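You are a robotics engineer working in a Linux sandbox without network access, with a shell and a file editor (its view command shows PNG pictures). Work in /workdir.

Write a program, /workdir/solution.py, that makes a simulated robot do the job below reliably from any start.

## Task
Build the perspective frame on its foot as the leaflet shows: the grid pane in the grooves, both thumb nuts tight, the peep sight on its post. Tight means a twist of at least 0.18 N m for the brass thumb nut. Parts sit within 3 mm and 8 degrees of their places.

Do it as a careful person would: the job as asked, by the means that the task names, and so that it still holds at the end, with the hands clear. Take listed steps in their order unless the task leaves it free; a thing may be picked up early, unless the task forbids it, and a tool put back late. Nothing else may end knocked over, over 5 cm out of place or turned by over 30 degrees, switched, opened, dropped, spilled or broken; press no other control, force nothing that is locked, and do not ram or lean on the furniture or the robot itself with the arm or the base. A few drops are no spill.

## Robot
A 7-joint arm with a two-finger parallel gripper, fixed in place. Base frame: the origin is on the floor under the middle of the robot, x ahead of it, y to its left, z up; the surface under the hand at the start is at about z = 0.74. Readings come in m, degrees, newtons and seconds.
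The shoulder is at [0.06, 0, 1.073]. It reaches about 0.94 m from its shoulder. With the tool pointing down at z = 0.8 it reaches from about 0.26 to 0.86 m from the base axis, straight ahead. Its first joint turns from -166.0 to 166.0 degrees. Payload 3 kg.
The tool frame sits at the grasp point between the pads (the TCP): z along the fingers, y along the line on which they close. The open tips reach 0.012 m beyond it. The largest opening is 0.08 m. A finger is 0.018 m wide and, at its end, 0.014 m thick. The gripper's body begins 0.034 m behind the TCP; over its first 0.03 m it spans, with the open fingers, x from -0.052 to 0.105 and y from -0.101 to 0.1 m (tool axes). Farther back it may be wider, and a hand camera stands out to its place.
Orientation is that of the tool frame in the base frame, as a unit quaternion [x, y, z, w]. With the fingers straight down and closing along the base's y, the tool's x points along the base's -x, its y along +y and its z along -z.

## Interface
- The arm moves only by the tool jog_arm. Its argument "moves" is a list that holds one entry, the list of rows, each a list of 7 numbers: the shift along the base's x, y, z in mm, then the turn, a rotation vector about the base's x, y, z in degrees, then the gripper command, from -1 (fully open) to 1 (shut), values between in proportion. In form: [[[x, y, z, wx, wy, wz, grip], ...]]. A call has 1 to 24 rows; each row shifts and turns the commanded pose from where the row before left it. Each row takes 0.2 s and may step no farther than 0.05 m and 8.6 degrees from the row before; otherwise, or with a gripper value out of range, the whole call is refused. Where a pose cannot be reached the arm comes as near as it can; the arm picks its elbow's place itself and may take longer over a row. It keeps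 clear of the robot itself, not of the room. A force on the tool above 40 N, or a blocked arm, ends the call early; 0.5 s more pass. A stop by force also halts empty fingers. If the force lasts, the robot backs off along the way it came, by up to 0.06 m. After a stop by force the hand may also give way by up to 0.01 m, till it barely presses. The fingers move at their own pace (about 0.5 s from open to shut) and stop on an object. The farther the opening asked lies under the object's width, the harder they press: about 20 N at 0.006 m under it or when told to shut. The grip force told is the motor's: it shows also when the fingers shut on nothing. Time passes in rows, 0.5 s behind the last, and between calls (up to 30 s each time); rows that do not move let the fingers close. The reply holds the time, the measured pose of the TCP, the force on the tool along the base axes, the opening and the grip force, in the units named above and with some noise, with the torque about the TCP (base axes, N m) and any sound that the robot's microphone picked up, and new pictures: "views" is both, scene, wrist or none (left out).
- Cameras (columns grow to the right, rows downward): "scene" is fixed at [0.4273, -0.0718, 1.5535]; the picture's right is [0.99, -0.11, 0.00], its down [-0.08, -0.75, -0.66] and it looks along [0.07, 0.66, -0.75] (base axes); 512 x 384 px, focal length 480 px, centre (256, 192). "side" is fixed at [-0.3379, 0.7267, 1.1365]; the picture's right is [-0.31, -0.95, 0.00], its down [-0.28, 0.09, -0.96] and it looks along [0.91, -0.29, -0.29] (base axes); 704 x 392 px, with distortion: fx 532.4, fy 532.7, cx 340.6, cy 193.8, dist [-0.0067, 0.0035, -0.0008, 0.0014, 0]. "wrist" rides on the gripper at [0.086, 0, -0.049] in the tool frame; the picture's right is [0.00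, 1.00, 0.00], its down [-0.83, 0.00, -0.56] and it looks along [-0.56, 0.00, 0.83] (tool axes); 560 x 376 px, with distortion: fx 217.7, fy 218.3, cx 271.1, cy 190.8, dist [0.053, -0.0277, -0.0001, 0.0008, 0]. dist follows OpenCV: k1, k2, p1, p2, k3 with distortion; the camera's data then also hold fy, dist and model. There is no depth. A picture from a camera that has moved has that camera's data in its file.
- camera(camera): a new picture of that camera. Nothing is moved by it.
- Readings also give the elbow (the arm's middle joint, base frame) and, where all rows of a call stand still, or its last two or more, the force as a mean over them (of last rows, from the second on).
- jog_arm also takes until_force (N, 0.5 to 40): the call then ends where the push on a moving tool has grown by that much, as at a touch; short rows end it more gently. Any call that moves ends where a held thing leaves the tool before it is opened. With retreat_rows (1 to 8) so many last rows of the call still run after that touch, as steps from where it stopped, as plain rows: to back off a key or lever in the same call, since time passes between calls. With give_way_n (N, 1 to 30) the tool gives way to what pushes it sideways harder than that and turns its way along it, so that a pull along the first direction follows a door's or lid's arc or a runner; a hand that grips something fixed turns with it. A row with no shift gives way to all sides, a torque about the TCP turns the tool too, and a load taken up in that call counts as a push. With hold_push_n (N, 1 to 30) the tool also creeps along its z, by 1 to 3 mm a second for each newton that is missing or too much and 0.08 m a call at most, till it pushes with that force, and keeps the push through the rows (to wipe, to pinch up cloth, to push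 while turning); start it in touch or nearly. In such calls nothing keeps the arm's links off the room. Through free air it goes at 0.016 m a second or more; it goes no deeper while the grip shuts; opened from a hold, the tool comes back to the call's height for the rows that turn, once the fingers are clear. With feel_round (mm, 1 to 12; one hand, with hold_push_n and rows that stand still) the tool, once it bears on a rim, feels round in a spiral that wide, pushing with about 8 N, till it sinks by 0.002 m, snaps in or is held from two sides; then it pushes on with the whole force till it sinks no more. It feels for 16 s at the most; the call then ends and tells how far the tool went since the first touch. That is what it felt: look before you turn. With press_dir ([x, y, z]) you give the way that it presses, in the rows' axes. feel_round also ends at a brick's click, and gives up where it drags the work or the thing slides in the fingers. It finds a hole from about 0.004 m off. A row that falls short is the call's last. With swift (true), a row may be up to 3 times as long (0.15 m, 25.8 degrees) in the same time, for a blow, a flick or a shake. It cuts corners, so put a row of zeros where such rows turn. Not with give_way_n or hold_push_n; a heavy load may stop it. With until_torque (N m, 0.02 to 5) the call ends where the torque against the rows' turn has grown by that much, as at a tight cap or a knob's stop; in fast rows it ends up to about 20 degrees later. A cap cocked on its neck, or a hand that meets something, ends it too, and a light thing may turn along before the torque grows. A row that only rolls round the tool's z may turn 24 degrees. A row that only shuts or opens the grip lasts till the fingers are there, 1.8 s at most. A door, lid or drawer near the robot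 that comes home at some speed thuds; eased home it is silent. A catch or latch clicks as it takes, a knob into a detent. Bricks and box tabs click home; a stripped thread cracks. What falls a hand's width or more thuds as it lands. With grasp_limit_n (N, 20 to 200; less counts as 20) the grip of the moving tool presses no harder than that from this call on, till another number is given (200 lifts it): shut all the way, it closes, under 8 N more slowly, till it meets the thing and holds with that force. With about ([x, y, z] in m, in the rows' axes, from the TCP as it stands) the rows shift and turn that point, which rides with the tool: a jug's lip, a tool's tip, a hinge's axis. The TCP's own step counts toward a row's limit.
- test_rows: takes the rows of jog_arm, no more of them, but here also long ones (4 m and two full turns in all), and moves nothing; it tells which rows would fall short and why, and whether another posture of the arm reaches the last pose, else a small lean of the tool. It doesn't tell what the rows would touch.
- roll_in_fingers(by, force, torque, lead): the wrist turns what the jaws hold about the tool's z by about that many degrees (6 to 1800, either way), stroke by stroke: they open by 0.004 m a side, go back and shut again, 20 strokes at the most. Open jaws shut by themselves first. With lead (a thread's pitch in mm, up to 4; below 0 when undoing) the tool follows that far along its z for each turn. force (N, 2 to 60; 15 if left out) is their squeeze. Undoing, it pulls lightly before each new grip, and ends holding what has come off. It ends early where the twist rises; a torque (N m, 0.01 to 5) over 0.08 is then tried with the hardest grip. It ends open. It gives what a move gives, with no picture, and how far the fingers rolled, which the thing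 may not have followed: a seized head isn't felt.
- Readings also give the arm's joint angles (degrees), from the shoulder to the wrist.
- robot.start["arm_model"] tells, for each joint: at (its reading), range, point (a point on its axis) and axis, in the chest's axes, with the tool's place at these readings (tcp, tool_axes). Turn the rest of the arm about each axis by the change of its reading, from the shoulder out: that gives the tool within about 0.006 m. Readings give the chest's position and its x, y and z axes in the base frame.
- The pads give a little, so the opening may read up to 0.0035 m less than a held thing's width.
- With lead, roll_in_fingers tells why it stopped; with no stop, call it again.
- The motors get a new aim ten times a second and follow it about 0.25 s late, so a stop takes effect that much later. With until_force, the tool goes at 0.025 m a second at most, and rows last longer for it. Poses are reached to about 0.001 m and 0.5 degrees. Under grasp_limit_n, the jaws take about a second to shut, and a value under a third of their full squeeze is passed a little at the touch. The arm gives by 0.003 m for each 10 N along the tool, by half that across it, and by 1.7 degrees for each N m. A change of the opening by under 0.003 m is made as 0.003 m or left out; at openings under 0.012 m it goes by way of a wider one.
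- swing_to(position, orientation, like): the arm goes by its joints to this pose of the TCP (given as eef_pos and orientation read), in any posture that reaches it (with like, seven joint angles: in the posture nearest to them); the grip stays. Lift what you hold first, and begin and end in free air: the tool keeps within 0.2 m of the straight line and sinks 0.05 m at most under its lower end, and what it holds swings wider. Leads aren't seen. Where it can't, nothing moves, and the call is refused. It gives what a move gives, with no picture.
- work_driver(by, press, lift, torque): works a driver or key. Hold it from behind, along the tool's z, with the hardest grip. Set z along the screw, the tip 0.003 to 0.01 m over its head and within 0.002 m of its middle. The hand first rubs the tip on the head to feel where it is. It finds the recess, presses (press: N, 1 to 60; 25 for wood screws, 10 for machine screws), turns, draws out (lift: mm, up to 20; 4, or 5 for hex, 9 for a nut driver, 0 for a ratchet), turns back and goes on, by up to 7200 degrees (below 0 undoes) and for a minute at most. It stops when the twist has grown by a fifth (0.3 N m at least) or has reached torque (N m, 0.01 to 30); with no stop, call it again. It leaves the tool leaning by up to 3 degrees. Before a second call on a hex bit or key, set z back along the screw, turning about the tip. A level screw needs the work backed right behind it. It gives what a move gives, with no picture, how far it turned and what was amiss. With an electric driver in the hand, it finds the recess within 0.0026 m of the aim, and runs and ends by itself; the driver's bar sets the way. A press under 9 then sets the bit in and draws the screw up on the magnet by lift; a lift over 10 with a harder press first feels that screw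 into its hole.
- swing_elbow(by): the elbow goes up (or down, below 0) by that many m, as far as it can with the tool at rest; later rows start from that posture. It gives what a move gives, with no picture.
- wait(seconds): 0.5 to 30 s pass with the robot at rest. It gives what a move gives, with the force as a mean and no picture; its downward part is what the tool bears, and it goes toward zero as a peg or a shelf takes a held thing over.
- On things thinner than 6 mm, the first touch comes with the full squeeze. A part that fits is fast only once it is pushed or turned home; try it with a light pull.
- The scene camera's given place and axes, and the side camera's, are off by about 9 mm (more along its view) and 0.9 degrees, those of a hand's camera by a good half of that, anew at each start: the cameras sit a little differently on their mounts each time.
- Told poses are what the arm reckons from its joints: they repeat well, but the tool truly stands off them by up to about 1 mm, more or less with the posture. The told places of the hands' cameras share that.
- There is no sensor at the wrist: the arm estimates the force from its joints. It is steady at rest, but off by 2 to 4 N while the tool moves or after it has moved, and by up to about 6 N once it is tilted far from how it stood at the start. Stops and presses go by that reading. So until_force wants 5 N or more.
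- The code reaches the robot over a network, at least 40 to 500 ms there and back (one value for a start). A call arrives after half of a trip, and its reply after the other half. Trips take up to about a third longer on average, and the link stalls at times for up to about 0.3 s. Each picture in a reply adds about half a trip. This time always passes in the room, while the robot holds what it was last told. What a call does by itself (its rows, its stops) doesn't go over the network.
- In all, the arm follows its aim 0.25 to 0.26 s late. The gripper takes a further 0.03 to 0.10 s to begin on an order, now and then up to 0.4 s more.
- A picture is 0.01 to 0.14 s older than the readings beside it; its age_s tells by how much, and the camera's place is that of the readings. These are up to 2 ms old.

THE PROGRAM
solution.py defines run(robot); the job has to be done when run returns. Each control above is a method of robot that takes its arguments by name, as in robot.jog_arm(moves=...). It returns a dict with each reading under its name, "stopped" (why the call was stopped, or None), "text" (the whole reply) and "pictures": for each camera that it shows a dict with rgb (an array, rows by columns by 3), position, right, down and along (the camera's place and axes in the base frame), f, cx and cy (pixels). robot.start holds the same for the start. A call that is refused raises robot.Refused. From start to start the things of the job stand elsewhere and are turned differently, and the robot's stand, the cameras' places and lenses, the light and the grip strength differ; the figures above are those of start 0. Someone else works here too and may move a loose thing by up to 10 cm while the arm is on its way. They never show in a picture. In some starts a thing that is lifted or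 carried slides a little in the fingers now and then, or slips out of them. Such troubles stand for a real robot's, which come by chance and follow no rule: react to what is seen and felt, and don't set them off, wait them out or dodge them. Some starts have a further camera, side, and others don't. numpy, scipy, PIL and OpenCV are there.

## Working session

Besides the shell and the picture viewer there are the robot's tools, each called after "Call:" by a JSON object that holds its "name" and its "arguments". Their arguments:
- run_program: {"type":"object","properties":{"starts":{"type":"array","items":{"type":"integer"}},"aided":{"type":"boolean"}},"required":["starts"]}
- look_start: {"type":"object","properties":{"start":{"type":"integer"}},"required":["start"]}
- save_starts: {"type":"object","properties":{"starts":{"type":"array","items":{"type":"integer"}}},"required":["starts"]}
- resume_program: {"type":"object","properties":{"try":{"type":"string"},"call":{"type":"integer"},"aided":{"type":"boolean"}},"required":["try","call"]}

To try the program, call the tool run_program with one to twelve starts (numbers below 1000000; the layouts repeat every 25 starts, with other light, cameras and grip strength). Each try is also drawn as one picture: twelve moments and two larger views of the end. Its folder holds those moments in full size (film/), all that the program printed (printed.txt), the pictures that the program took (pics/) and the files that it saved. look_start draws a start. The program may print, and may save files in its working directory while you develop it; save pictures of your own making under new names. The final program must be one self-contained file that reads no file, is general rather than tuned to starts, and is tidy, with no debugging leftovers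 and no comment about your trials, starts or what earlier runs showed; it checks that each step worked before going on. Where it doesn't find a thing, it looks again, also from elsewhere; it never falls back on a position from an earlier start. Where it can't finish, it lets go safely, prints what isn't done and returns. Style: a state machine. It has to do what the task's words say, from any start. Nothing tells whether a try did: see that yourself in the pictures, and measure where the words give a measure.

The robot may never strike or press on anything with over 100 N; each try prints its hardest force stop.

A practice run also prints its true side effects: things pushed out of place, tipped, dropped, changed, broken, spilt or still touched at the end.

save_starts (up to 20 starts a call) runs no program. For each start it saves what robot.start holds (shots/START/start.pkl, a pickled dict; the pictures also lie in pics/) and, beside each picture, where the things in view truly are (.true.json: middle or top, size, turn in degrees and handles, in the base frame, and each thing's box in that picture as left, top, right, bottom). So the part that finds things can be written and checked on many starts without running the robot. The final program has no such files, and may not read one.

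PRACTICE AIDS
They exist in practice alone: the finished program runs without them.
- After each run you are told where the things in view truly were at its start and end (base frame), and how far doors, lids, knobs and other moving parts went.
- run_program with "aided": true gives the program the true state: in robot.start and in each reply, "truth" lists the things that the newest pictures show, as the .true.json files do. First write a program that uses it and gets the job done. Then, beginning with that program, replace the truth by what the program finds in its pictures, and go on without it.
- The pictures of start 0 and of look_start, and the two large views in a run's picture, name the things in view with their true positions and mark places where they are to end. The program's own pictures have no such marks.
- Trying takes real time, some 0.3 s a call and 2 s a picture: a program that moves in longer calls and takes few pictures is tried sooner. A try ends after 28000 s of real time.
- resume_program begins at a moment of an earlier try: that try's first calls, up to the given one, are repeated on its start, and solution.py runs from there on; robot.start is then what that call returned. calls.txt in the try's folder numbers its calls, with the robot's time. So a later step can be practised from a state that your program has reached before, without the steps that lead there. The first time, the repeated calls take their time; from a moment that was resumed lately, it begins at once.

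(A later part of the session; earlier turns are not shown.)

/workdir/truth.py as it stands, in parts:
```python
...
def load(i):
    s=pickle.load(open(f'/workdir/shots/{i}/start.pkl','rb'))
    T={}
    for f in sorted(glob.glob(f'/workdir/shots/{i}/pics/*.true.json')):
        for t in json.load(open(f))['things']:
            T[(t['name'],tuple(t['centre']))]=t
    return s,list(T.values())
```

View /workdir/v/m0.png

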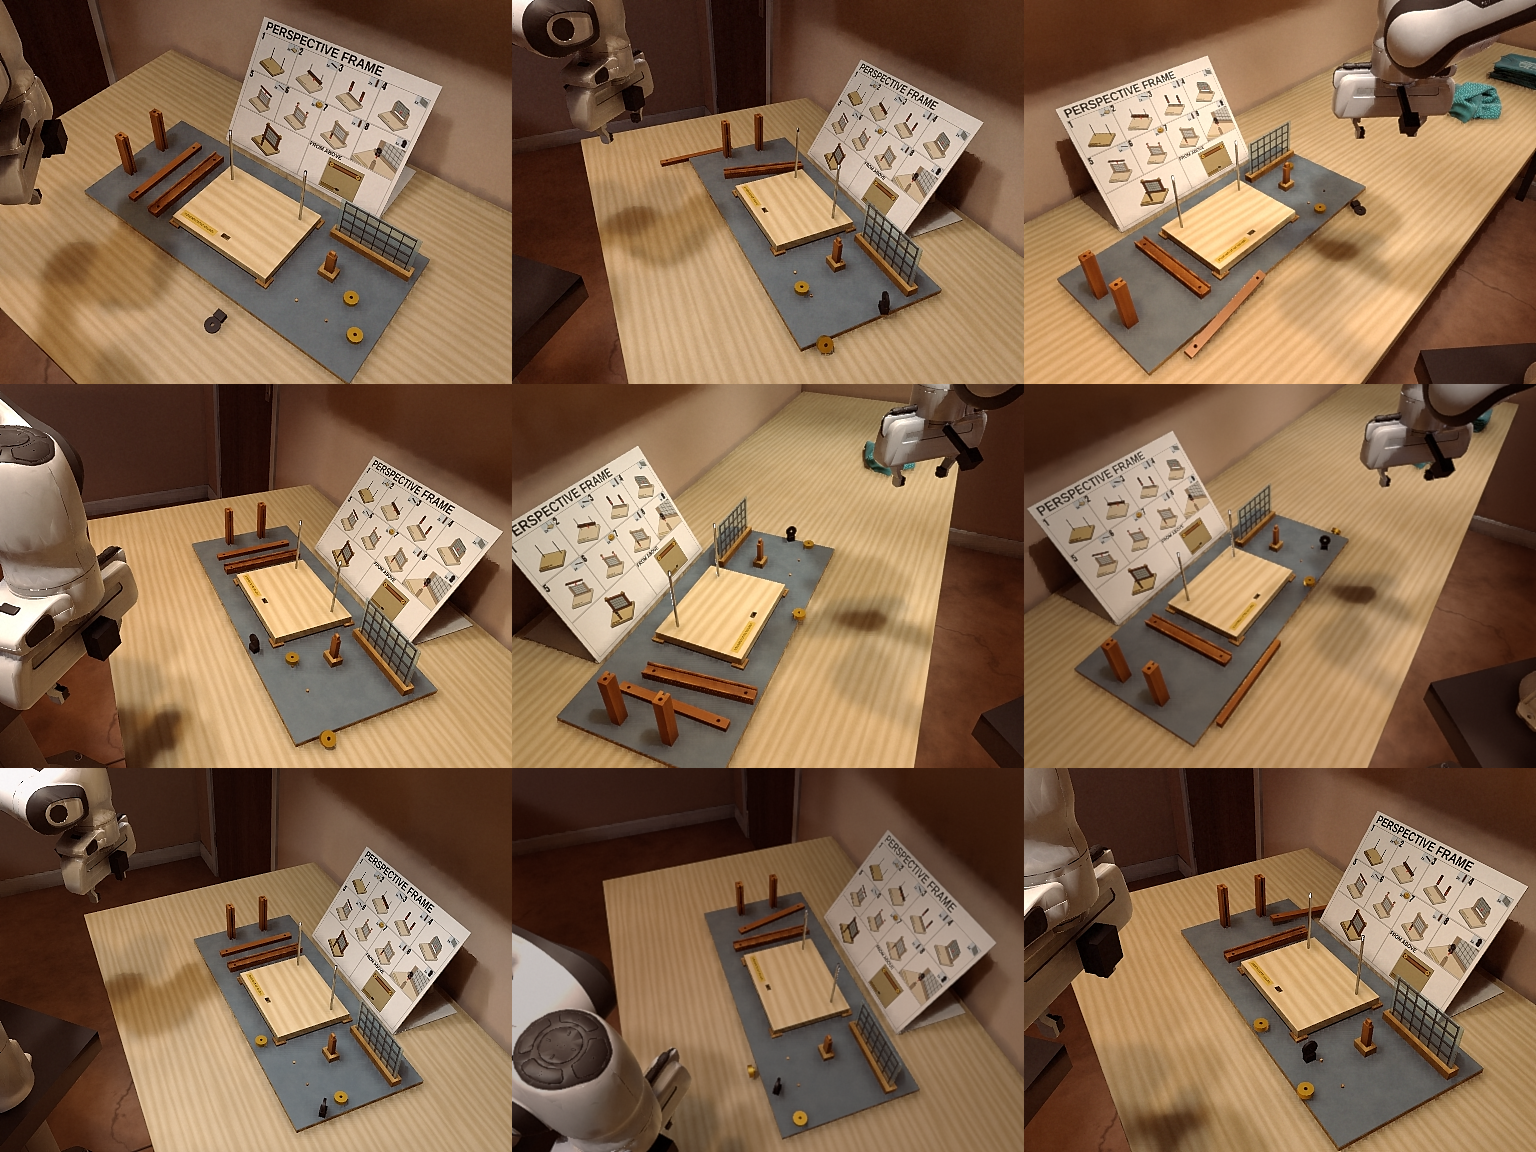

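View /workdir/v/m1.png

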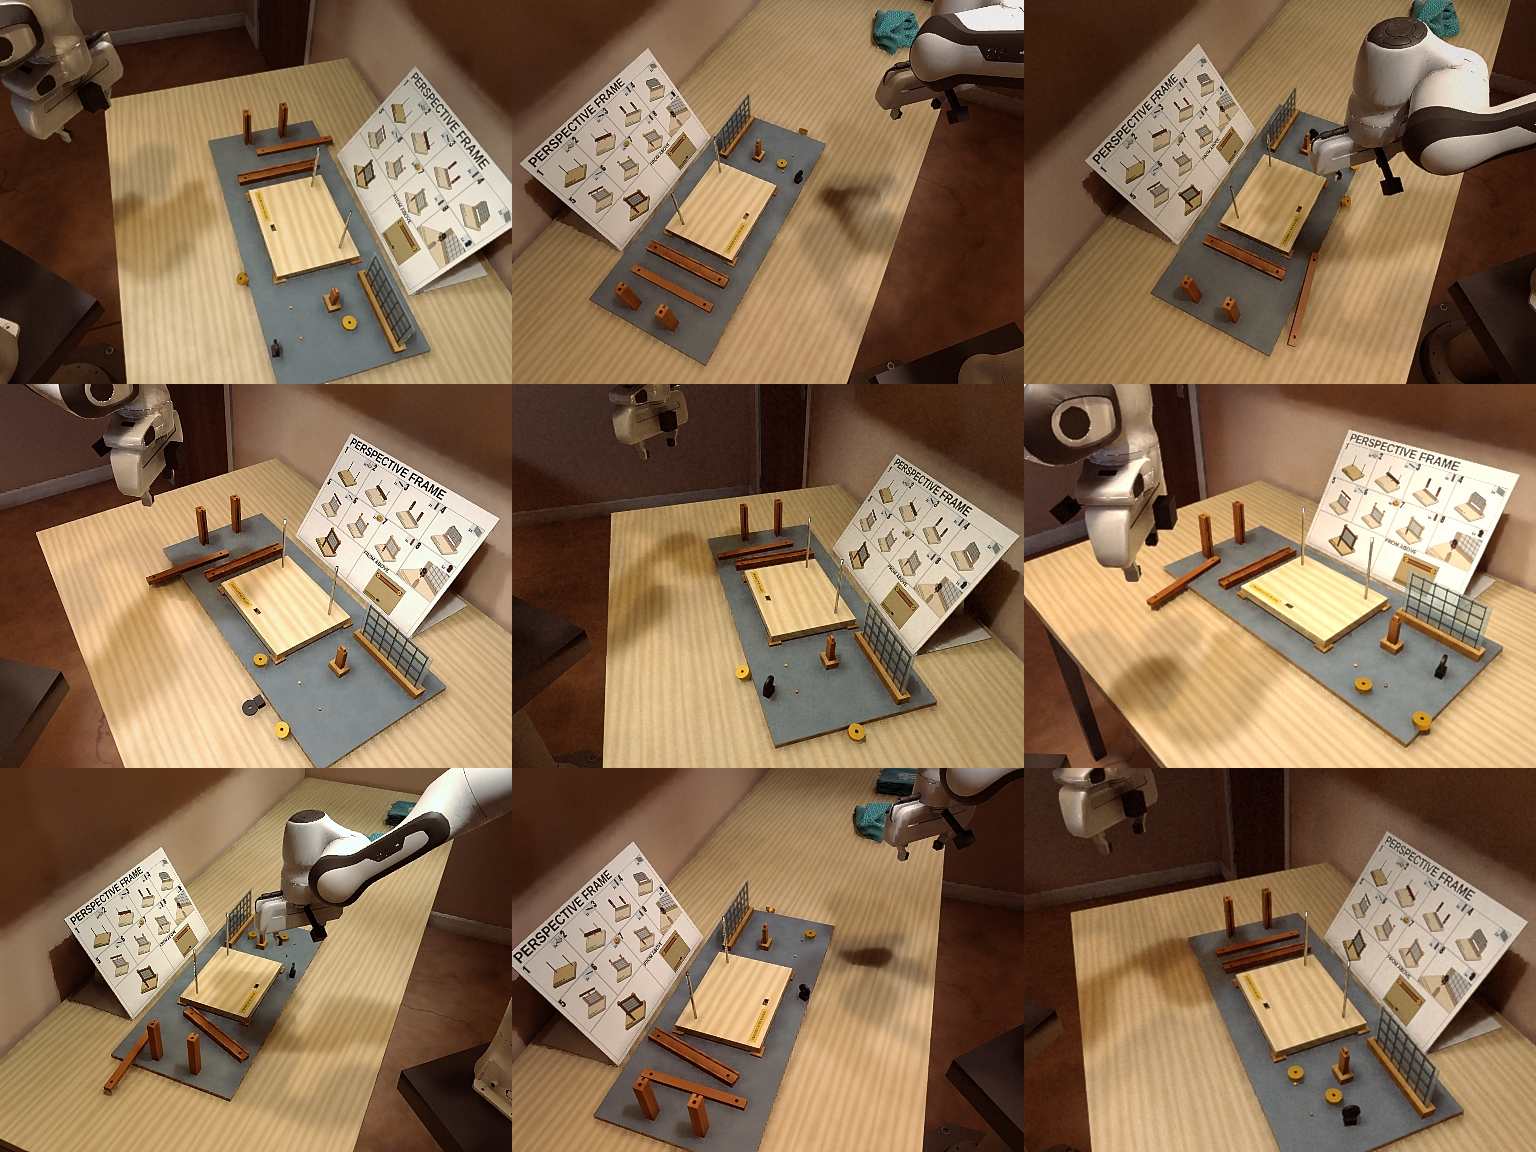

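View /workdir/v/m2.png

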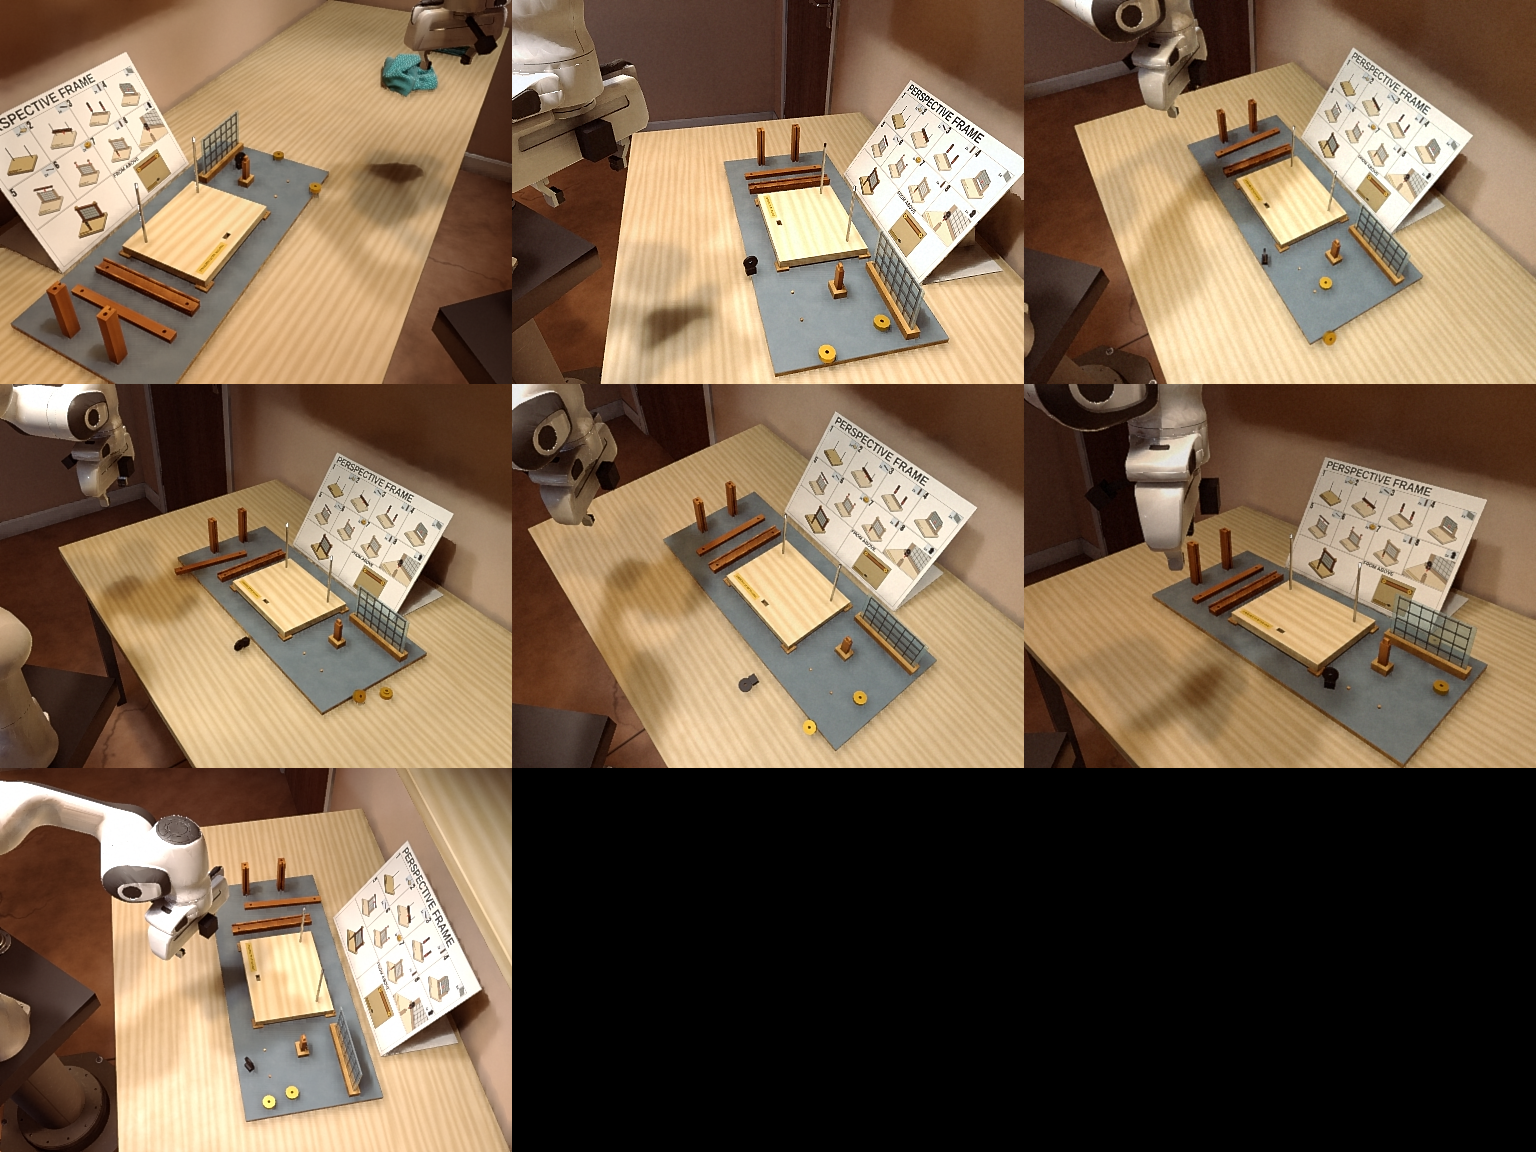

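Call:
{"name": "look_start", "arguments": {"start": 26}}

```text
time_s: 0.0
eef_pos: [0.3992, 0.0958, 1.0997]
orientation: [0.0, 1.0, 0.0, 0.0]
ft_force: [0.0, 0.0, 0.0]
ft_torque: [0.0, 0.0, 0.0]
opening: 0.08
grip_force: 0.0
joint angles: [14.8, -36.6, 0.8, 148.9, 0.6, 67.7, 15.3]
elbow: [-0.058, -0.0301, 1.376]
chest position: [0.0, 0.0, 1.0731]
chest axes: [[1.0, 0.0, 0.0], [0.0, 1.0, 0.0], [0.0, 0.0, 1.0]]
pictures: runs/003_start26/pics/000_scene.png, runs/003_start26/pics/000_wrist.png, runs/003_start26/pics/000_side.png
```

View /workdir/runs/003_start26/pics/000_scene.png

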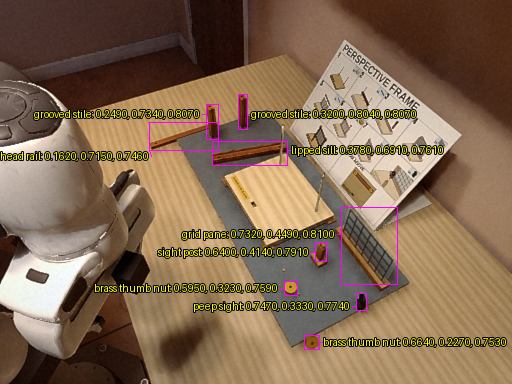

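Call:
{"name": "save_starts", "arguments": {"starts": [25,26,27,28,29,30,31,32,33,34,35,36,37,38,39,40,41,42,43,44]}}

```text
shots/25: start.pkl, pics/000_scene.true.json, pics/000_wrist.true.json, pics/000_side.true.json
shots/26: start.pkl, pics/000_scene.true.json, pics/000_wrist.true.json, pics/000_side.true.json
shots/27: start.pkl, pics/000_scene.true.json, pics/000_wrist.true.json, pics/000_side.true.json
shots/28: start.pkl, pics/000_scene.true.json, pics/000_wrist.true.json, pics/000_side.true.json
shots/29: start.pkl, pics/000_scene.true.json, pics/000_wrist.true.json, pics/000_side.true.json
shots/30: start.pkl, pics/000_scene.true.json, pics/000_wrist.true.json, pics/000_side.true.json
shots/31: start.pkl, pics/000_scene.true.json, pics/000_wrist.true.json, pics/000_side.true.json
shots/32: start.pkl, pics/000_scene.true.json, pics/000_wrist.true.json, pics/000_side.true.json
shots/33: start.pkl, pics/000_scene.true.json, pics/000_wrist.true.json, pics/000_side.true.json
shots/34: start.pkl, pics/000_scene.true.json, pics/000_wrist.true.json, pics/000_side.true.json
shots/35: start.pkl, pics/000_scene.true.json, pics/000_wrist.true.json, pics/000_side.true.json
shots/36: start.pkl, pics/000_scene.true.json, pics/000_wrist.true.json, pics/000_side.true.json
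shots/37: start.pkl, pics/000_scene.true.json, pics/000_wrist.true.json, pics/000_side.true.json
shots/38: start.pkl, pics/000_scene.true.json, pics/000_wrist.true.json, pics/000_side.true.json
shots/39: start.pkl, pics/000_scene.true.json, pics/000_wrist.true.json, pics/000_side.true.json
shots/40: start.pkl, pics/000_scene.true.json, pics/000_wrist.true.json, pics/000_side.true.json
shots/41: start.pkl, pics/000_scene.true.json, pics/000_wrist.true.json, pics/000_side.true.json
shots/42: start.pkl, pics/000_scene.true.json, pics/000_wrist.true.json, pics/000_side.true.json
shots/43: start.pkl, pics/000_scene.true.json, pics/000_wrist.true.json, pics/000_side.true.json
shots/44: start.pkl, pics/000_scene.true.json, pics/000_wrist.true.json, pics/000_side.true.json
```

```bash
cd /workdir; cat > explore_head.py <<'E'
import numpy as np, pickle, math
from scipy.spatial.transform import Rotation as Rot
def rz(a): return Rot.from_euler('z',a,degrees=True).as_matrix()
def ry(a): return Rot.from_euler('y',a,degrees=True).as_matrix()
def rx(a): return Rot.from_euler('x',a,degrees=True).as_matrix()
DOWN=np.diag([-1.,1,-1])
class Ex:
    def __init__(s,robot,origin,yaw=-45):
        s.r=robot; s.last=robot.start; s.o=np.array([origin[0],origin[1],0.]); s.B=rz(yaw); s.g=-1; s.log=[]
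    def pose(s): return np.array(s.last['eef_pos']),Rot.from_quat(s.last['orientation']).as_matrix()
    def W(s,p): return s.o+s.B@np.array(p,float)
    def ori(s,head,pitch=0,roll=0):
        # head: way the camera looks (board angle); pitch>0 leans the fingers the way it looks
        return s.B@rz(head)@ry(-pitch)@rx(roll)@DOWN
    def rows(s,p,R,step=0.045,ang=8.3):
        p0,R0=s.pose(); d=(p-p0); w=Rot.from_matrix(R@R0.T).as_rotvec(degrees=True)
        n=max(1,math.ceil(max(np.linalg.norm(d)/step,np.linalg.norm(w)/ang)))
        return [[*(d*1000/n),*(w/n),s.g]]*n
    def jog(s,rows,**k):
        rows=[[float(v) for v in r] for r in rows]
        while rows:
            s.last=s.r.jog_arm(moves=[rows[:24]],**k); rows=rows[24:]
            if s.last['stopped']: print('STOP',s.last['stopped']); break
        return s.last
    def go(s,p,R,**k):
        s.jog(s.rows(p,R),**k); p1,R1=s.pose()
        print('go err',np.round((p1-p)*1000,1),np.round(Rot.from_matrix(R1@R.T).as_rotvec(degrees=True),2),s.last['joint angles'],s.last['ft_force'],s.last['time_s'])
    def shot(s,name,cam='wrist'):
        r=s.r.camera(camera=cam); s.log.append((name,r)); return r
    def save(s,n='log.pkl'): pickle.dump(s.log,open(n,'wb'))
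E
cat explore_head.py > solution.py; cat >> solution.py <<'E'
def run(robot):
    e=Ex(robot,(0.499,0.555))
    def view(name,target,head,dist,pitch=0):
        R=e.ori(head,pitch)
        cam=np.array([0.086,0,-0.049]); al=np.array([-0.56,0,0.83])
        p=e.W(target)-R@(cam+dist*al)
        p0,R0=e.pose()
        hi=max(p0[2],p[2],0.97)
        if np.linalg.norm((p-p0)[:2])>0.03 or Rot.from_matrix(R@R0.T).magnitude()>0.3:
            e.go(np.array([p0[0],p0[1],hi]),R0); e.go(np.array([p[0],p[1],hi]),R)
        e.go(p,R); r=e.shot(name)
        return r
    r=view('all',(0,-0.03,0.76),90,0.42); print(r['text']); print(e.last['text'])
    view('leaf',(-0.08,0.22,0.88),90,0.2,35)
    view('leaf2',(0.08,0.22,0.88),90,0.2,35)
    view('leaf3',(0.0,0.2,0.82),90,0.26,25)
    view('rodL',(-0.09,0.06,0.89),90,0.14,10)
    view('rodR',(0.09,0.06,0.89),90,0.14,10)
    view('mort',(0.0,-0.07,0.775),90,0.12,0)
    view('mort2',(0.0,-0.07,0.775),90,0.12,-20)
    view('sill',(-0.19,-0.08,0.76),90,0.12,0)
    view('sill2',(-0.19,-0.08,0.76),150,0.15,0)
    view('stile',(-0.303,-0.05,0.84),90,0.16,0)
    view('stile2',(-0.303,-0.05,0.84),180,0.16,0)
    view('stile3',(-0.303,-0.05,0.862),180,0.14,-25)
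    view('post',(0.2,0,0.80),90,0.15,0)
    view('post2',(0.2,0,0.80),90,0.16,30)
    view('post3',(0.2,0,0.80),20,0.19,0)
    view('nut',(0.3,-0.083,0.76),90,0.115,0)
    view('sight',(0.093,-0.207,0.746),90,0.115,0)
    view('sight2',(0.093,-0.207,0.746),180,0.115,0)
    view('sight3',(0.093,-0.207,0.746),180,0.125,35)
    view('sight4',(0.093,-0.207,0.746),0,0.125,35)
    e.shot('sc','scene'); e.shot('sd','side')
    print(robot.test_rows(moves=[[[0,300,0,0,0,0,-1],[300,300,0,0,0,0,-1]]]))
    e.save()
E
```

```text
(no output)
```

Call:
{"name": "run_program", "arguments": {"starts": [0], "aided": true}}

```text
start 0: the program ran to its end; ended at 121 s after 87 calls; force stops 0; side effects: none; picture: runs/005_start0/film.png
truly, at the start (base frame, m): lipped sill middle [0.378, 0.675, 0.761], turned 45.0 degrees; head rail middle [0.332, 0.721, 0.758], turned 45.0 degrees; grooved stile middle [0.249, 0.734, 0.807], turned -45.0 degrees; grooved stile middle [0.32, 0.804, 0.807], turned -45.0 degrees; grid pane middle [0.732, 0.449, 0.81], turned -45.0 degrees; sight post middle [0.64, 0.414, 0.791], turned -45.0 degrees; peep sight middle [0.418, 0.343, 0.746], turned 133.0 degrees; brass thumb nut middle [0.668, 0.352, 0.759], turned 158.0 degrees; brass thumb nut middle [0.656, 0.281, 0.759], turned 149.0 degrees; frame foot middle [0.499, 0.555, 0.835], turned -45.0 degrees; frame parts board middle [0.499, 0.555, 0.757], turned -45.0 degrees
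truly, at the end (base frame, m): lipped sill middle [0.378, 0.675, 0.761], turned 45.0 degrees; head rail middle [0.332, 0.721, 0.758], turned 45.0 degrees; grooved stile middle [0.249, 0.734, 0.807], turned -45.0 degrees; grooved stile middle [0.32, 0.804, 0.807], turned -45.0 degrees; grid pane middle [0.732, 0.449, 0.81], turned -45.0 degrees; sight post middle [0.64, 0.414, 0.791], turned -45.0 degrees; peep sight middle [0.418, 0.343, 0.746], turned 133.0 degrees; brass thumb nut middle [0.668, 0.352, 0.759], turned 158.0 degrees; brass thumb nut middle [0.656, 0.281, 0.759], turned 149.0 degrees; frame foot middle [0.499, 0.555, 0.835], turned -45.0 degrees; frame parts board middle [0.499, 0.555, 0.757], turned -45.0 degrees
.5, -0.5] 106.0
go err [ 0.7  1.3 -0.8] [ 0.18 -0.09  0.31] [39.0, 4.9, -7.7, 129.7, 40.0, 61.8, -128.7] [1.5, -3.3, 1.3] 107.8
go err [-0.1 -0.4  0.5] [ 0.12  0.13 -0.16] [40.2, 26.1, -6.8, 128.1, 53.9, 48.6, -145.8] [0.8, -3.6, 3.7] 109.4
go err [-0.4 -0.3 -0.6] [-0.33 -0.14 -0.02] [39.8, 4.6, -8.5, 130.1, 40.0, 61.7, -128.3] [1.2, -3.2, 0.1] 111.5
go err [-1.2  0.1 -0.8] [-0.07 -0.27 -0.12] [-39.6, -55.1, 91.7, 132.8, 25.5, 52.7, 79.2] [3.2, -3.7, -0.9] 117.4
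go err [ 0.  -0.1  0.3] [-0.19  0.17  0.02] [-54.9, -61.3, 117.0, 131.1, 36.4, 36.7, 82.7] [3.5, -2.3, -1.1] 119.0
{'stopped': None, 'text': 'would fall short: row 2 (row 2: the arm is stretched; short by 0.407 m and 0.0 degrees; no clear posture reaches the last pose from here)', 'would fall short': 'row 2 (row 2: the arm is stretched; short by 0.407 m and 0.0 degrees; no clear posture reaches the last pose from here)', 'truth': [{'name': 'lipped sill', 'centre': [0.378, 0.675, 0.761], 'size': [0.216, 0.027, 0.018], 'yaw': 45.0, 'tilt': 0, 'foot_top_z': [0.752, 0.77]}, {'name': 'head rail', 'centre': [0.332, 0.721, 0.758], 'size': [0.216, 0.018, 0.012], 'yaw': 45.0, 'tilt': 0, 'foot_top_z': [0.752, 0.764]}, {'name': 'grooved stile', 'centre': [0.249, 0.734, 0.807], 'size': [0.023, 0.018, 0.11], 'yaw': -45.0, 'tilt': 0, 'foot_top_z': [0.752, 0.862]}, {'name': 'grooved stile', 'centre': [0.32, 0.804, 0.807], 'size': [0.023, 0.018, 0.11], 'yaw': -45.0, 'tilt': 0, 'foot_top_z': [0.752, 0.862]}, {'name': 'grid pane', 'centre': [0.732, 0.449, 0.81], 'size': [0.163, 0.004, 0.109], 'yaw': -45.0, 'tilt': 0, 'foot_top_z': [0.756, 0.865]}, {'name': 'sight post', 'centre': [0.64, 0.414, 0.791], 'size': [0.018, 0.01, 0.071], 'yaw': -45.0, 'tilt': 0, 'foot_top_z': [0.756, 0.827]}, {'name': 'peep sight', 'centre': [0.418, 0.343, 0.746], 'size': [0.03, 0.014, 0.044], 'yaw': 133.0, 'tilt': 99, 'foot_top_z': [0.736, 0.756]}, {'name': 'brass thumb nut', 'centre': [0.668, 0.352, 0.759], 'size': [0.028, 0.027, 0.014], 'yaw': 158.0, 'tilt': 0, 'foot_top_z': [0.752, 0.766]}, {'name': 'brass thumb nut', 'centre': [0.656, 0.281, 0.759], 'size': [0.028, 0.027, 0.014], 'yaw': 149.0, 'tilt': 0, 'foot_top_z': [0.752, 0.766]}, {'name': 'frame foot', 'centre': [0.499, 0.555, 0.835], 'size': [0.24, 0.19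, 0.166], 'yaw': -45.0, 'tilt': 0, 'foot_top_z': [0.752, 0.918]}, {'name': 'frame parts board', 'centre': [0.499, 0.555, 0.757], 'size': [0.68, 0.31, 0.034], 'yaw': -45.0, 'tilt': 0, 'foot_top_z': [0.74, 0.774]}], 'pictures': {}}
```

```bash
cd /workdir; ls runs/005_start0 runs/005_start0/pics | head -80; cut -c1-200 runs/005_start0/printed.txt | head -70; head -5 runs/005_start0/calls.txt
```

```text
runs/005_start0:
calls.txt
film
film.png
log.pkl
pics
printed.txt
solution.py

runs/005_start0/pics:
000_scene.json
000_scene.png
000_side.json
000_side.png
000_wrist.json
000_wrist.png
004_wrist.json
004_wrist.png
009_wrist.json
009_wrist.png
014_wrist.json
014_wrist.png
019_wrist.json
019_wrist.png
024_wrist.json
024_wrist.png
029_wrist.json
029_wrist.png
034_wrist.json
034_wrist.png
039_wrist.json
039_wrist.png
044_wrist.json
044_wrist.png
049_wrist.json
049_wrist.png
054_wrist.json
054_wrist.png
059_wrist.json
059_wrist.png
063_wrist.json
063_wrist.png
069_wrist.json
069_wrist.png
074_wrist.json
074_wrist.png
079_wrist.json
079_wrist.png
084_wrist.json
084_wrist.png
089_wrist.json
089_wrist.png
094_wrist.json
094_wrist.png
099_wrist.json
099_wrist.png
104_wrist.json
104_wrist.png
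105_scene.json
105_scene.png
106_side.json
106_side.png
go err [ 0.2 -0.4 -0.7] [0. 0. 0.] [74.8, -10.6, 0.4, 132.5, 0.1, 58.0, 75.0] [0.5, -2.9, -0.2] 0.9
go err [ 0.4 -0.1  0.7] [ 0.04 -0.11 -0.08] [65.8, -2.4, -11.8, 123.0, -0.6, 59.2, 9.4] [0.7, -3.0, 1.4] 3.1
go err [-1.1  0.5 -0.4] [-0.06 -0.15 -0.08] [65.9, -2.4, -11.7, 123.2, -0.7, 59.0, 9.7] [1.0, -2.4, 0.4] 4.1
taken
time_s: 4.1
eef_pos: [0.3712, 0.4288, 1.0592]
orientation: [-0.382, 0.924, -0.001, 0.001]
ft_force: [1.0, -2.4, 0.4]
ft_torque: [0.23, 0.13, 0.02]
opening: 0.08
grip_force: 0.1
joint angles: [65.9, -2.4, -11.7, 123.2, -0.7, 59.0, 9.7]
elbow: [0.1029, 0.055, 1.392]
joints allow a turn about the tool's z of: [110.0, -210.0]
chest position: [-0.0001, 0.0001, 1.0728]
chest axes: [[1.0, 0.0, 0.0], [0.0, 1.0, 0.0], [0.0, 0.0, 1.0]]
go err [ 0.1 -0.1  0.1] [0. 0. 0.] [65.9, -2.4, -11.7, 123.2, -0.7, 59.0, 9.7] [1.1, -2.5, 0.4] 5.6
go err [0.6 0.5 0.4] [-0.1   0.05  0.22] [65.2, 43.3, -12.5, 69.5, 1.6, 33.7, 12.4] [1.5, -2.9, 0.0] 8.7
go err [ 0.  -0.5  0.6] [-0.1   0.05  0.22] [64.8, 49.5, -11.7, 73.6, 1.4, 23.5, 13.6] [2.0, -2.3, 1.8] 10.3
go err [-0.2  0.1 -0.4] [0. 0. 0.] [64.8, 48.8, -11.7, 73.5, 1.3, 24.3, 13.5] [0.5, -2.8, 2.9] 11.8
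go err [-0.8  0.7  0. ] [0.1  0.02 0.03] [49.5, 44.8, -5.2, 79.9, 7.6, 20.4, -4.3] [2.1, -3.0, 1.7] 13.4
go err [ 0.1 -1.  -0.3] [-0.01 -0.11 -0.29] [49.4, 45.5, -5.2, 80.3, 7.5, 19.4, -4.2] [3.1, -2.3, 2.3] 15.2
go err [-0.1  0.  -0.7] [-0.06  0.06  0.16] [49.5, 44.8, -5.4, 80.1, 7.3, 20.3, -4.1] [1.5, -4.1, 1.8] 16.8
go err [ 1.1 -0.2  0.7] [ 0.32  0.03 -0.27] [58.1, 37.1, -8.3, 88.7, 3.9, 29.5, 4.9] [0.0, -3.3, 1.1] 19.0
go err [-0.9  1.  -0.2] [-0.11  0.17  0.31] [58.0, 39.2, -7.9, 88.9, 3.8, 27.6, 4.7] [1.8, -2.2, 0.3] 20.8
go err [ 0.3 -0.8  0.1] [0. 0. 0.] [58.0, 37.0, -8.0, 88.7, 3.4, 30.0, 4.8] [1.1, -2.8, 3.0] 22.2
go err [-0.1 -0.3  0. ] [-0.12 -0.11 -0.02] [62.9, 42.6, -6.7, 73.1, 2.4, 54.8, 12.1] [2.2, -3.5, 1.2] 23.7
go err [-0.6  1.2  0.5] [-0.18 -0.26 -0.04] [62.9, 43.5, -6.5, 73.4, 2.4, 53.6, 12.3] [0.0, -1.6, 1.7] 24.8
go err [-0.2 -1.1 -1.1] [0. 0. 0.] [62.9, 42.7, -6.5, 73.1, 2.2, 54.7, 12.3] [3.0, -1.9, 0.8] 26.3
go err [0.3 0.9 0.4] [-0.04  0.29  0.01] [50.6, 38.6, -8.2, 80.1, 6.8, 52.0, -4.2] [0.0, -0.5, 1.3] 28.1
go err [ 0.2 -0.2  0.8] [ 0.18 -0.24 -0.01] [50.6, 39.0, -8.1, 81.5, 6.8, 49.7, -4.2] [-0.9, -2.5, 3.0] 29.1
go err [-0.1  0.  -1.1] [0. 0. 0.] [50.6, 38.2, -8.2, 81.1, 6.5, 50.8, -4.0] [1.5, -1.9, 1.3] 30.6
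go err [-0.8  0.1  0.8] [-0.04  0.11 -0.23] [57.9, 24.5, -6.4, 100.1, 3.2, 55.8, 5.4] [0.7, -4.0, 1.2] 32.5
go err [0.8 0.5 0.1] [0.27 0.24 0.28] [57.5, 37.9, -5.9, 102.0, 6.1, 40.4, 2.9] [1.8, -2.7, 0.9] 34.2
go err [-0.3 -1.3 -0.5] [-0.27 -0.24  0.  ] [57.7, 24.5, -6.3, 100.2, 3.2, 55.5, 4.8] [0.8, -2.0, -0.3] 36.2
go err [-0.1  0.6  0. ] [-0.11 -0.23 -0.06] [54.8, 41.9, -5.0, 69.0, 5.1, 89.1, 4.5] [2.2, -2.6, -2.1] 37.8
go err [0.4 0.1 1.3] [ 0.17  0.02 -0.02] [55.1, 52.6, -5.4, 73.3, 6.8, 74.1, 3.1] [1.9, -4.6, 2.6] 39.4
go err [-0.5  0.  -1.6] [-0.04  0.1  -0.01] [54.5, 41.9, -4.9, 69.2, 5.3, 88.9, 4.3] [-0.5, -3.4, 0.6] 41.5
go err [0.7 0.2 0.6] [-0.11 -0.04 -0.33] [71.2, 31.7, -4.0, 88.5, 2.3, 60.0, 22.0] [1.9, -2.7, 0.5] 43.3
go err [-0.6 -0.8 -0.8] [0.11 0.04 0.28] [71.2, 45.3, -3.7, 90.9, 4.0, 43.8, 20.4] [-0.5, -1.5, 0.8] 45.1
go err [-0.2  0.5  0.9] [ 0.04 -0.11 -0.  ] [70.8, 31.4, -3.4, 89.0, 2.1, 59.6, 21.5] [2.5, -3.4, -0.2] 47.2
go err [ 0.9 -0.1 -0.5] [-0.27  0.21 -0.05] [64.3, 29.0, 5.1, 93.0, -2.7, 58.5, -34.8] [0.6, -2.9, -0.2] 49.8
go err [-0.3  0.3  0.8] [ 0.04 -0.32 -0.05] [64.4, 40.3, 5.0, 95.7, -5.1, 44.1, -33.1] [1.1, -4.5, 0.3] 51.4
go err [ 0.  -0.3 -0.8] [-0.09  0.07 -0.09] [62.9, 28.8, 7.0, 93.6, -4.3, 57.8, -33.7] [0.0, -3.5, 0.5] 53.3
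go err [-0.2  0.1  0.4] [ 0.26 -0.02 -0.08] [77.1, 44.0, -2.2, 67.8, 1.7, 67.9, 30.0] [0.8, -2.8, -1.2] 55.7
go err [-0.2  0.1  0.8] [-0.04  0.11  0.18] [76.9, 46.8, -1.8, 69.8, 1.5, 63.5, 29.8] [2.1, -3.3, 1.6] 56.9
go err [ 0.   0.  -0.3] [ 0.04 -0.11 -0.  ] [76.7, 44.3, -1.6, 67.4, 1.3, 68.4, 29.9] [1.6, -3.3, 1.1] 58.6
go err [ 0.5 -0.3 -1. ] [-0.19 -0.17  0.23] [67.7, 45.2, 11.8, 66.6, -9.2, 69.1, -55.8] [-0.2, -3.3, -0.1] 61.6
go err [-0.1  0.4  0.9] [-0.02  0.26  0.08] [67.4, 47.8, 11.9, 68.9, -9.5, 64.3, -55.5] [0.2, -1.5, 1.4] 62.8
go err [ 0.1 -0.5 -1.1] [-0.06  0.15  0.  ] [67.2, 45.3, 12.5, 66.6, -9.2, 69.1, -55.7] [3.6, -2.6, -1.3] 64.5
go err [ 10.4 -11.    0. ] [ 7.01  6.53 -0.14] [79.0, 65.5, 4.4, 28.9, -16.6, 94.7, -53.6] [-0.3, -0.8, -2.6] 66.1
go err [  9.4 -11.9  47.4] [ 6.51  6.23 -0.22] [79.4, 66.6, 3.9, 27.1, -16.6, 95.6, -53.8] [2.2, -2.8, 0.1] 67.2
go err [ 0.2 -0.5 -0.1] [0. 0. 0.] [79.5, 66.6, 3.7, 26.8, -16.4, 96.0, -53.9] [0.4, -1.3, 0.0] 68.7
go err [-0.2  1.7 -0.4] [-0.15  0.06 -0.08] [38.0, 35.4, -3.1, 82.5, 1.9, 62.3, -10.3] [-0.7, -1.2, -0.3] 72.2
go err [ 0.7 -0.7  0.1] [-0.32 -0.13  0.18] [37.4, 42.0, -2.4, 85.7, 1.7, 52.4, -10.5] [2.1, -1.1, 0.5] 73.8
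go err [-0.2  0.1 -0.5] [0. 0. 0.] [38.6, 35.1, -4.1, 83.0, 2.3, 62.0, -10.9] [0.3, -3.2, -0.9] 75.7
go err [ 0.6 -0.7  0.3] [ 0.38 -0.08  0.11] [30.4, 18.6, 5.5, 120.7, 17.8, 11.4, -26.4] [1.6, -1.9, 2.4] 77.3
go err [-0.4  0.3 -0.4] [-0.19  0.04  0.14] [27.5, 30.8, 9.7, 119.6, 19.7, 0.6, -30.3] [1.4, -1.0, 2.9] 79.0
go err [-0.1  0.3  0.5] [-0.04  0.1   0.01] [31.5, 18.5, 4.5, 120.6, 16.3, 12.1, -24.9] [2.0, -3.5, 1.2] 80.9
go err [ 0.3  0.5 -0.5] [-0.39 -0.15 -0.18] [52.3, 34.4, -19.3, 86.4, 11.8, 61.4, 55.7] [-0.4, -2.6, 1.7] 83.8
go err [-0.2 -0.6 -0.2] [ 0.27  0.17 -0.07] [51.1, 38.4, -17.6, 89.0, 13.7, 54.7, 54.2] [1.1, -3.5, -0.4] 85.1
go err [-0.1 -0.2  0.2] [-0.02 -0.11 -0.  ] [51.3, 33.8, -18.2, 86.9, 11.8, 61.1, 55.3] [1.1, -4.1, 0.4] 86.9
go err [-0.1  0.4  0. ] [0.02 0.26 0.54] [34.9, 28.5, -10.3, 94.1, 5.9, 58.1, -22.8] [0.3, -1.2, -0.5] 89.5
go err [-0.2  0.4 -0.6] [-0.17 -0.19 -0.33] [34.3, 43.2, -8.9, 96.1, 9.0, 41.3, -23.7] [0.5, -3.1, -0.7] 91.3
go err [-0.2  0.   0.1] [0. 0. 0.] [34.8, 28.2, -10.0, 94.6, 5.3, 57.6, -21.6] [2.9, -1.5, -1.2] 93.4
go err [ 0.2 -0.3  0.6] [ 0.04 -0.11  0.03] [46.7, 2.5, -2.9, 131.6, 0.1, 45.9, -1.3] [1.3, -3.5, 1.1] 95.6
go err [ 0.7  0.3 -0. ] [0.06 0.15 0.03] [47.8, 25.2, -3.6, 132.5, 4.2, 22.5, -4.2] [3.4, -0.8, 1.3] 97.2
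go err [-0.1  0.   0.6] [-0.02 -0.26 -0.  ] [47.9, 2.5, -4.2, 131.5, 0.3, 45.8, -1.5] [1.1, -2.4, 0.5] 99.2
go err [-0.2  0.2 -1. ] [ 0.02 -0.26  0.33] [46.6, -0.8, -0.3, 136.0, -0.3, 44.6, -88.8] [0.8, -2.6, -1.5] 102.3
go err [ 0.8  0.7 -0.1] [-0.38  0.28 -0.54] [48.7, 23.1, -2.2, 136.6, 2.2, 20.8, -89.7] [1.3, -4.2, -0.4] 103.9
1 0.9 s jog_arm
2 3.1 s jog_arm
3 4.1 s jog_arm
4 4.4 s camera
5 5.6 s jog_arm
```

```bash
cd /workdir; cat > vw.py <<'E'
import sys,pickle,numpy as np
from PIL import Image
def sheet(ims,out,cols=2,scale=1,crop=None):
    ims=[Image.fromarray(i) if isinstance(i,np.ndarray) else i for i in ims]
    if crop: ims=[i.crop(crop) for i in ims]
    ims=[i.resize((int(i.width*scale),int(i.height*scale)),Image.BICUBIC) for i in ims]
    w=max(i.width for i in ims);h=max(i.height for i in ims)
    W=Image.new('RGB',(w*cols,h*((len(ims)+cols-1)//cols)))
    for k,i in enumerate(ims): W.paste(i,((k%cols)*w,(k//cols)*h))
    W.save(out)
E
python3 - <<'E'
from vw import *
L=dict(pickle.load(open('runs/005_start0/log.pkl','rb')))
g=lambda n:L[n]['pictures']['wrist']['rgb']
sheet([g('leaf'),g('leaf2'),g('leaf3'),g('all')],'v/a.png',2,1.7)
sheet([g(n) for n in ['rodL','rodR','mort','mort2','sill','sill2']],'v/b.png',2,1.4)
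print({k:v for k,v in L['all']['pictures']['wrist'].items() if k!='rgb'})
E
```

```text
{'position': array([0.3102, 0.3697, 1.1072]), 'right': array([-0.7055,  0.7087, -0.0031]), 'down': array([0.584 , 0.5839, 0.5639]), 'along': array([ 0.4014,  0.396 , -0.8258]), 'f': 217.7, 'cx': 271.1, 'cy': 190.8, 'fy': 218.3, 'dist': array([ 0.053 , -0.0277, -0.0001,  0.0008,  0.    ]), 'model': 'radial', 'age_s': 0.052}
```

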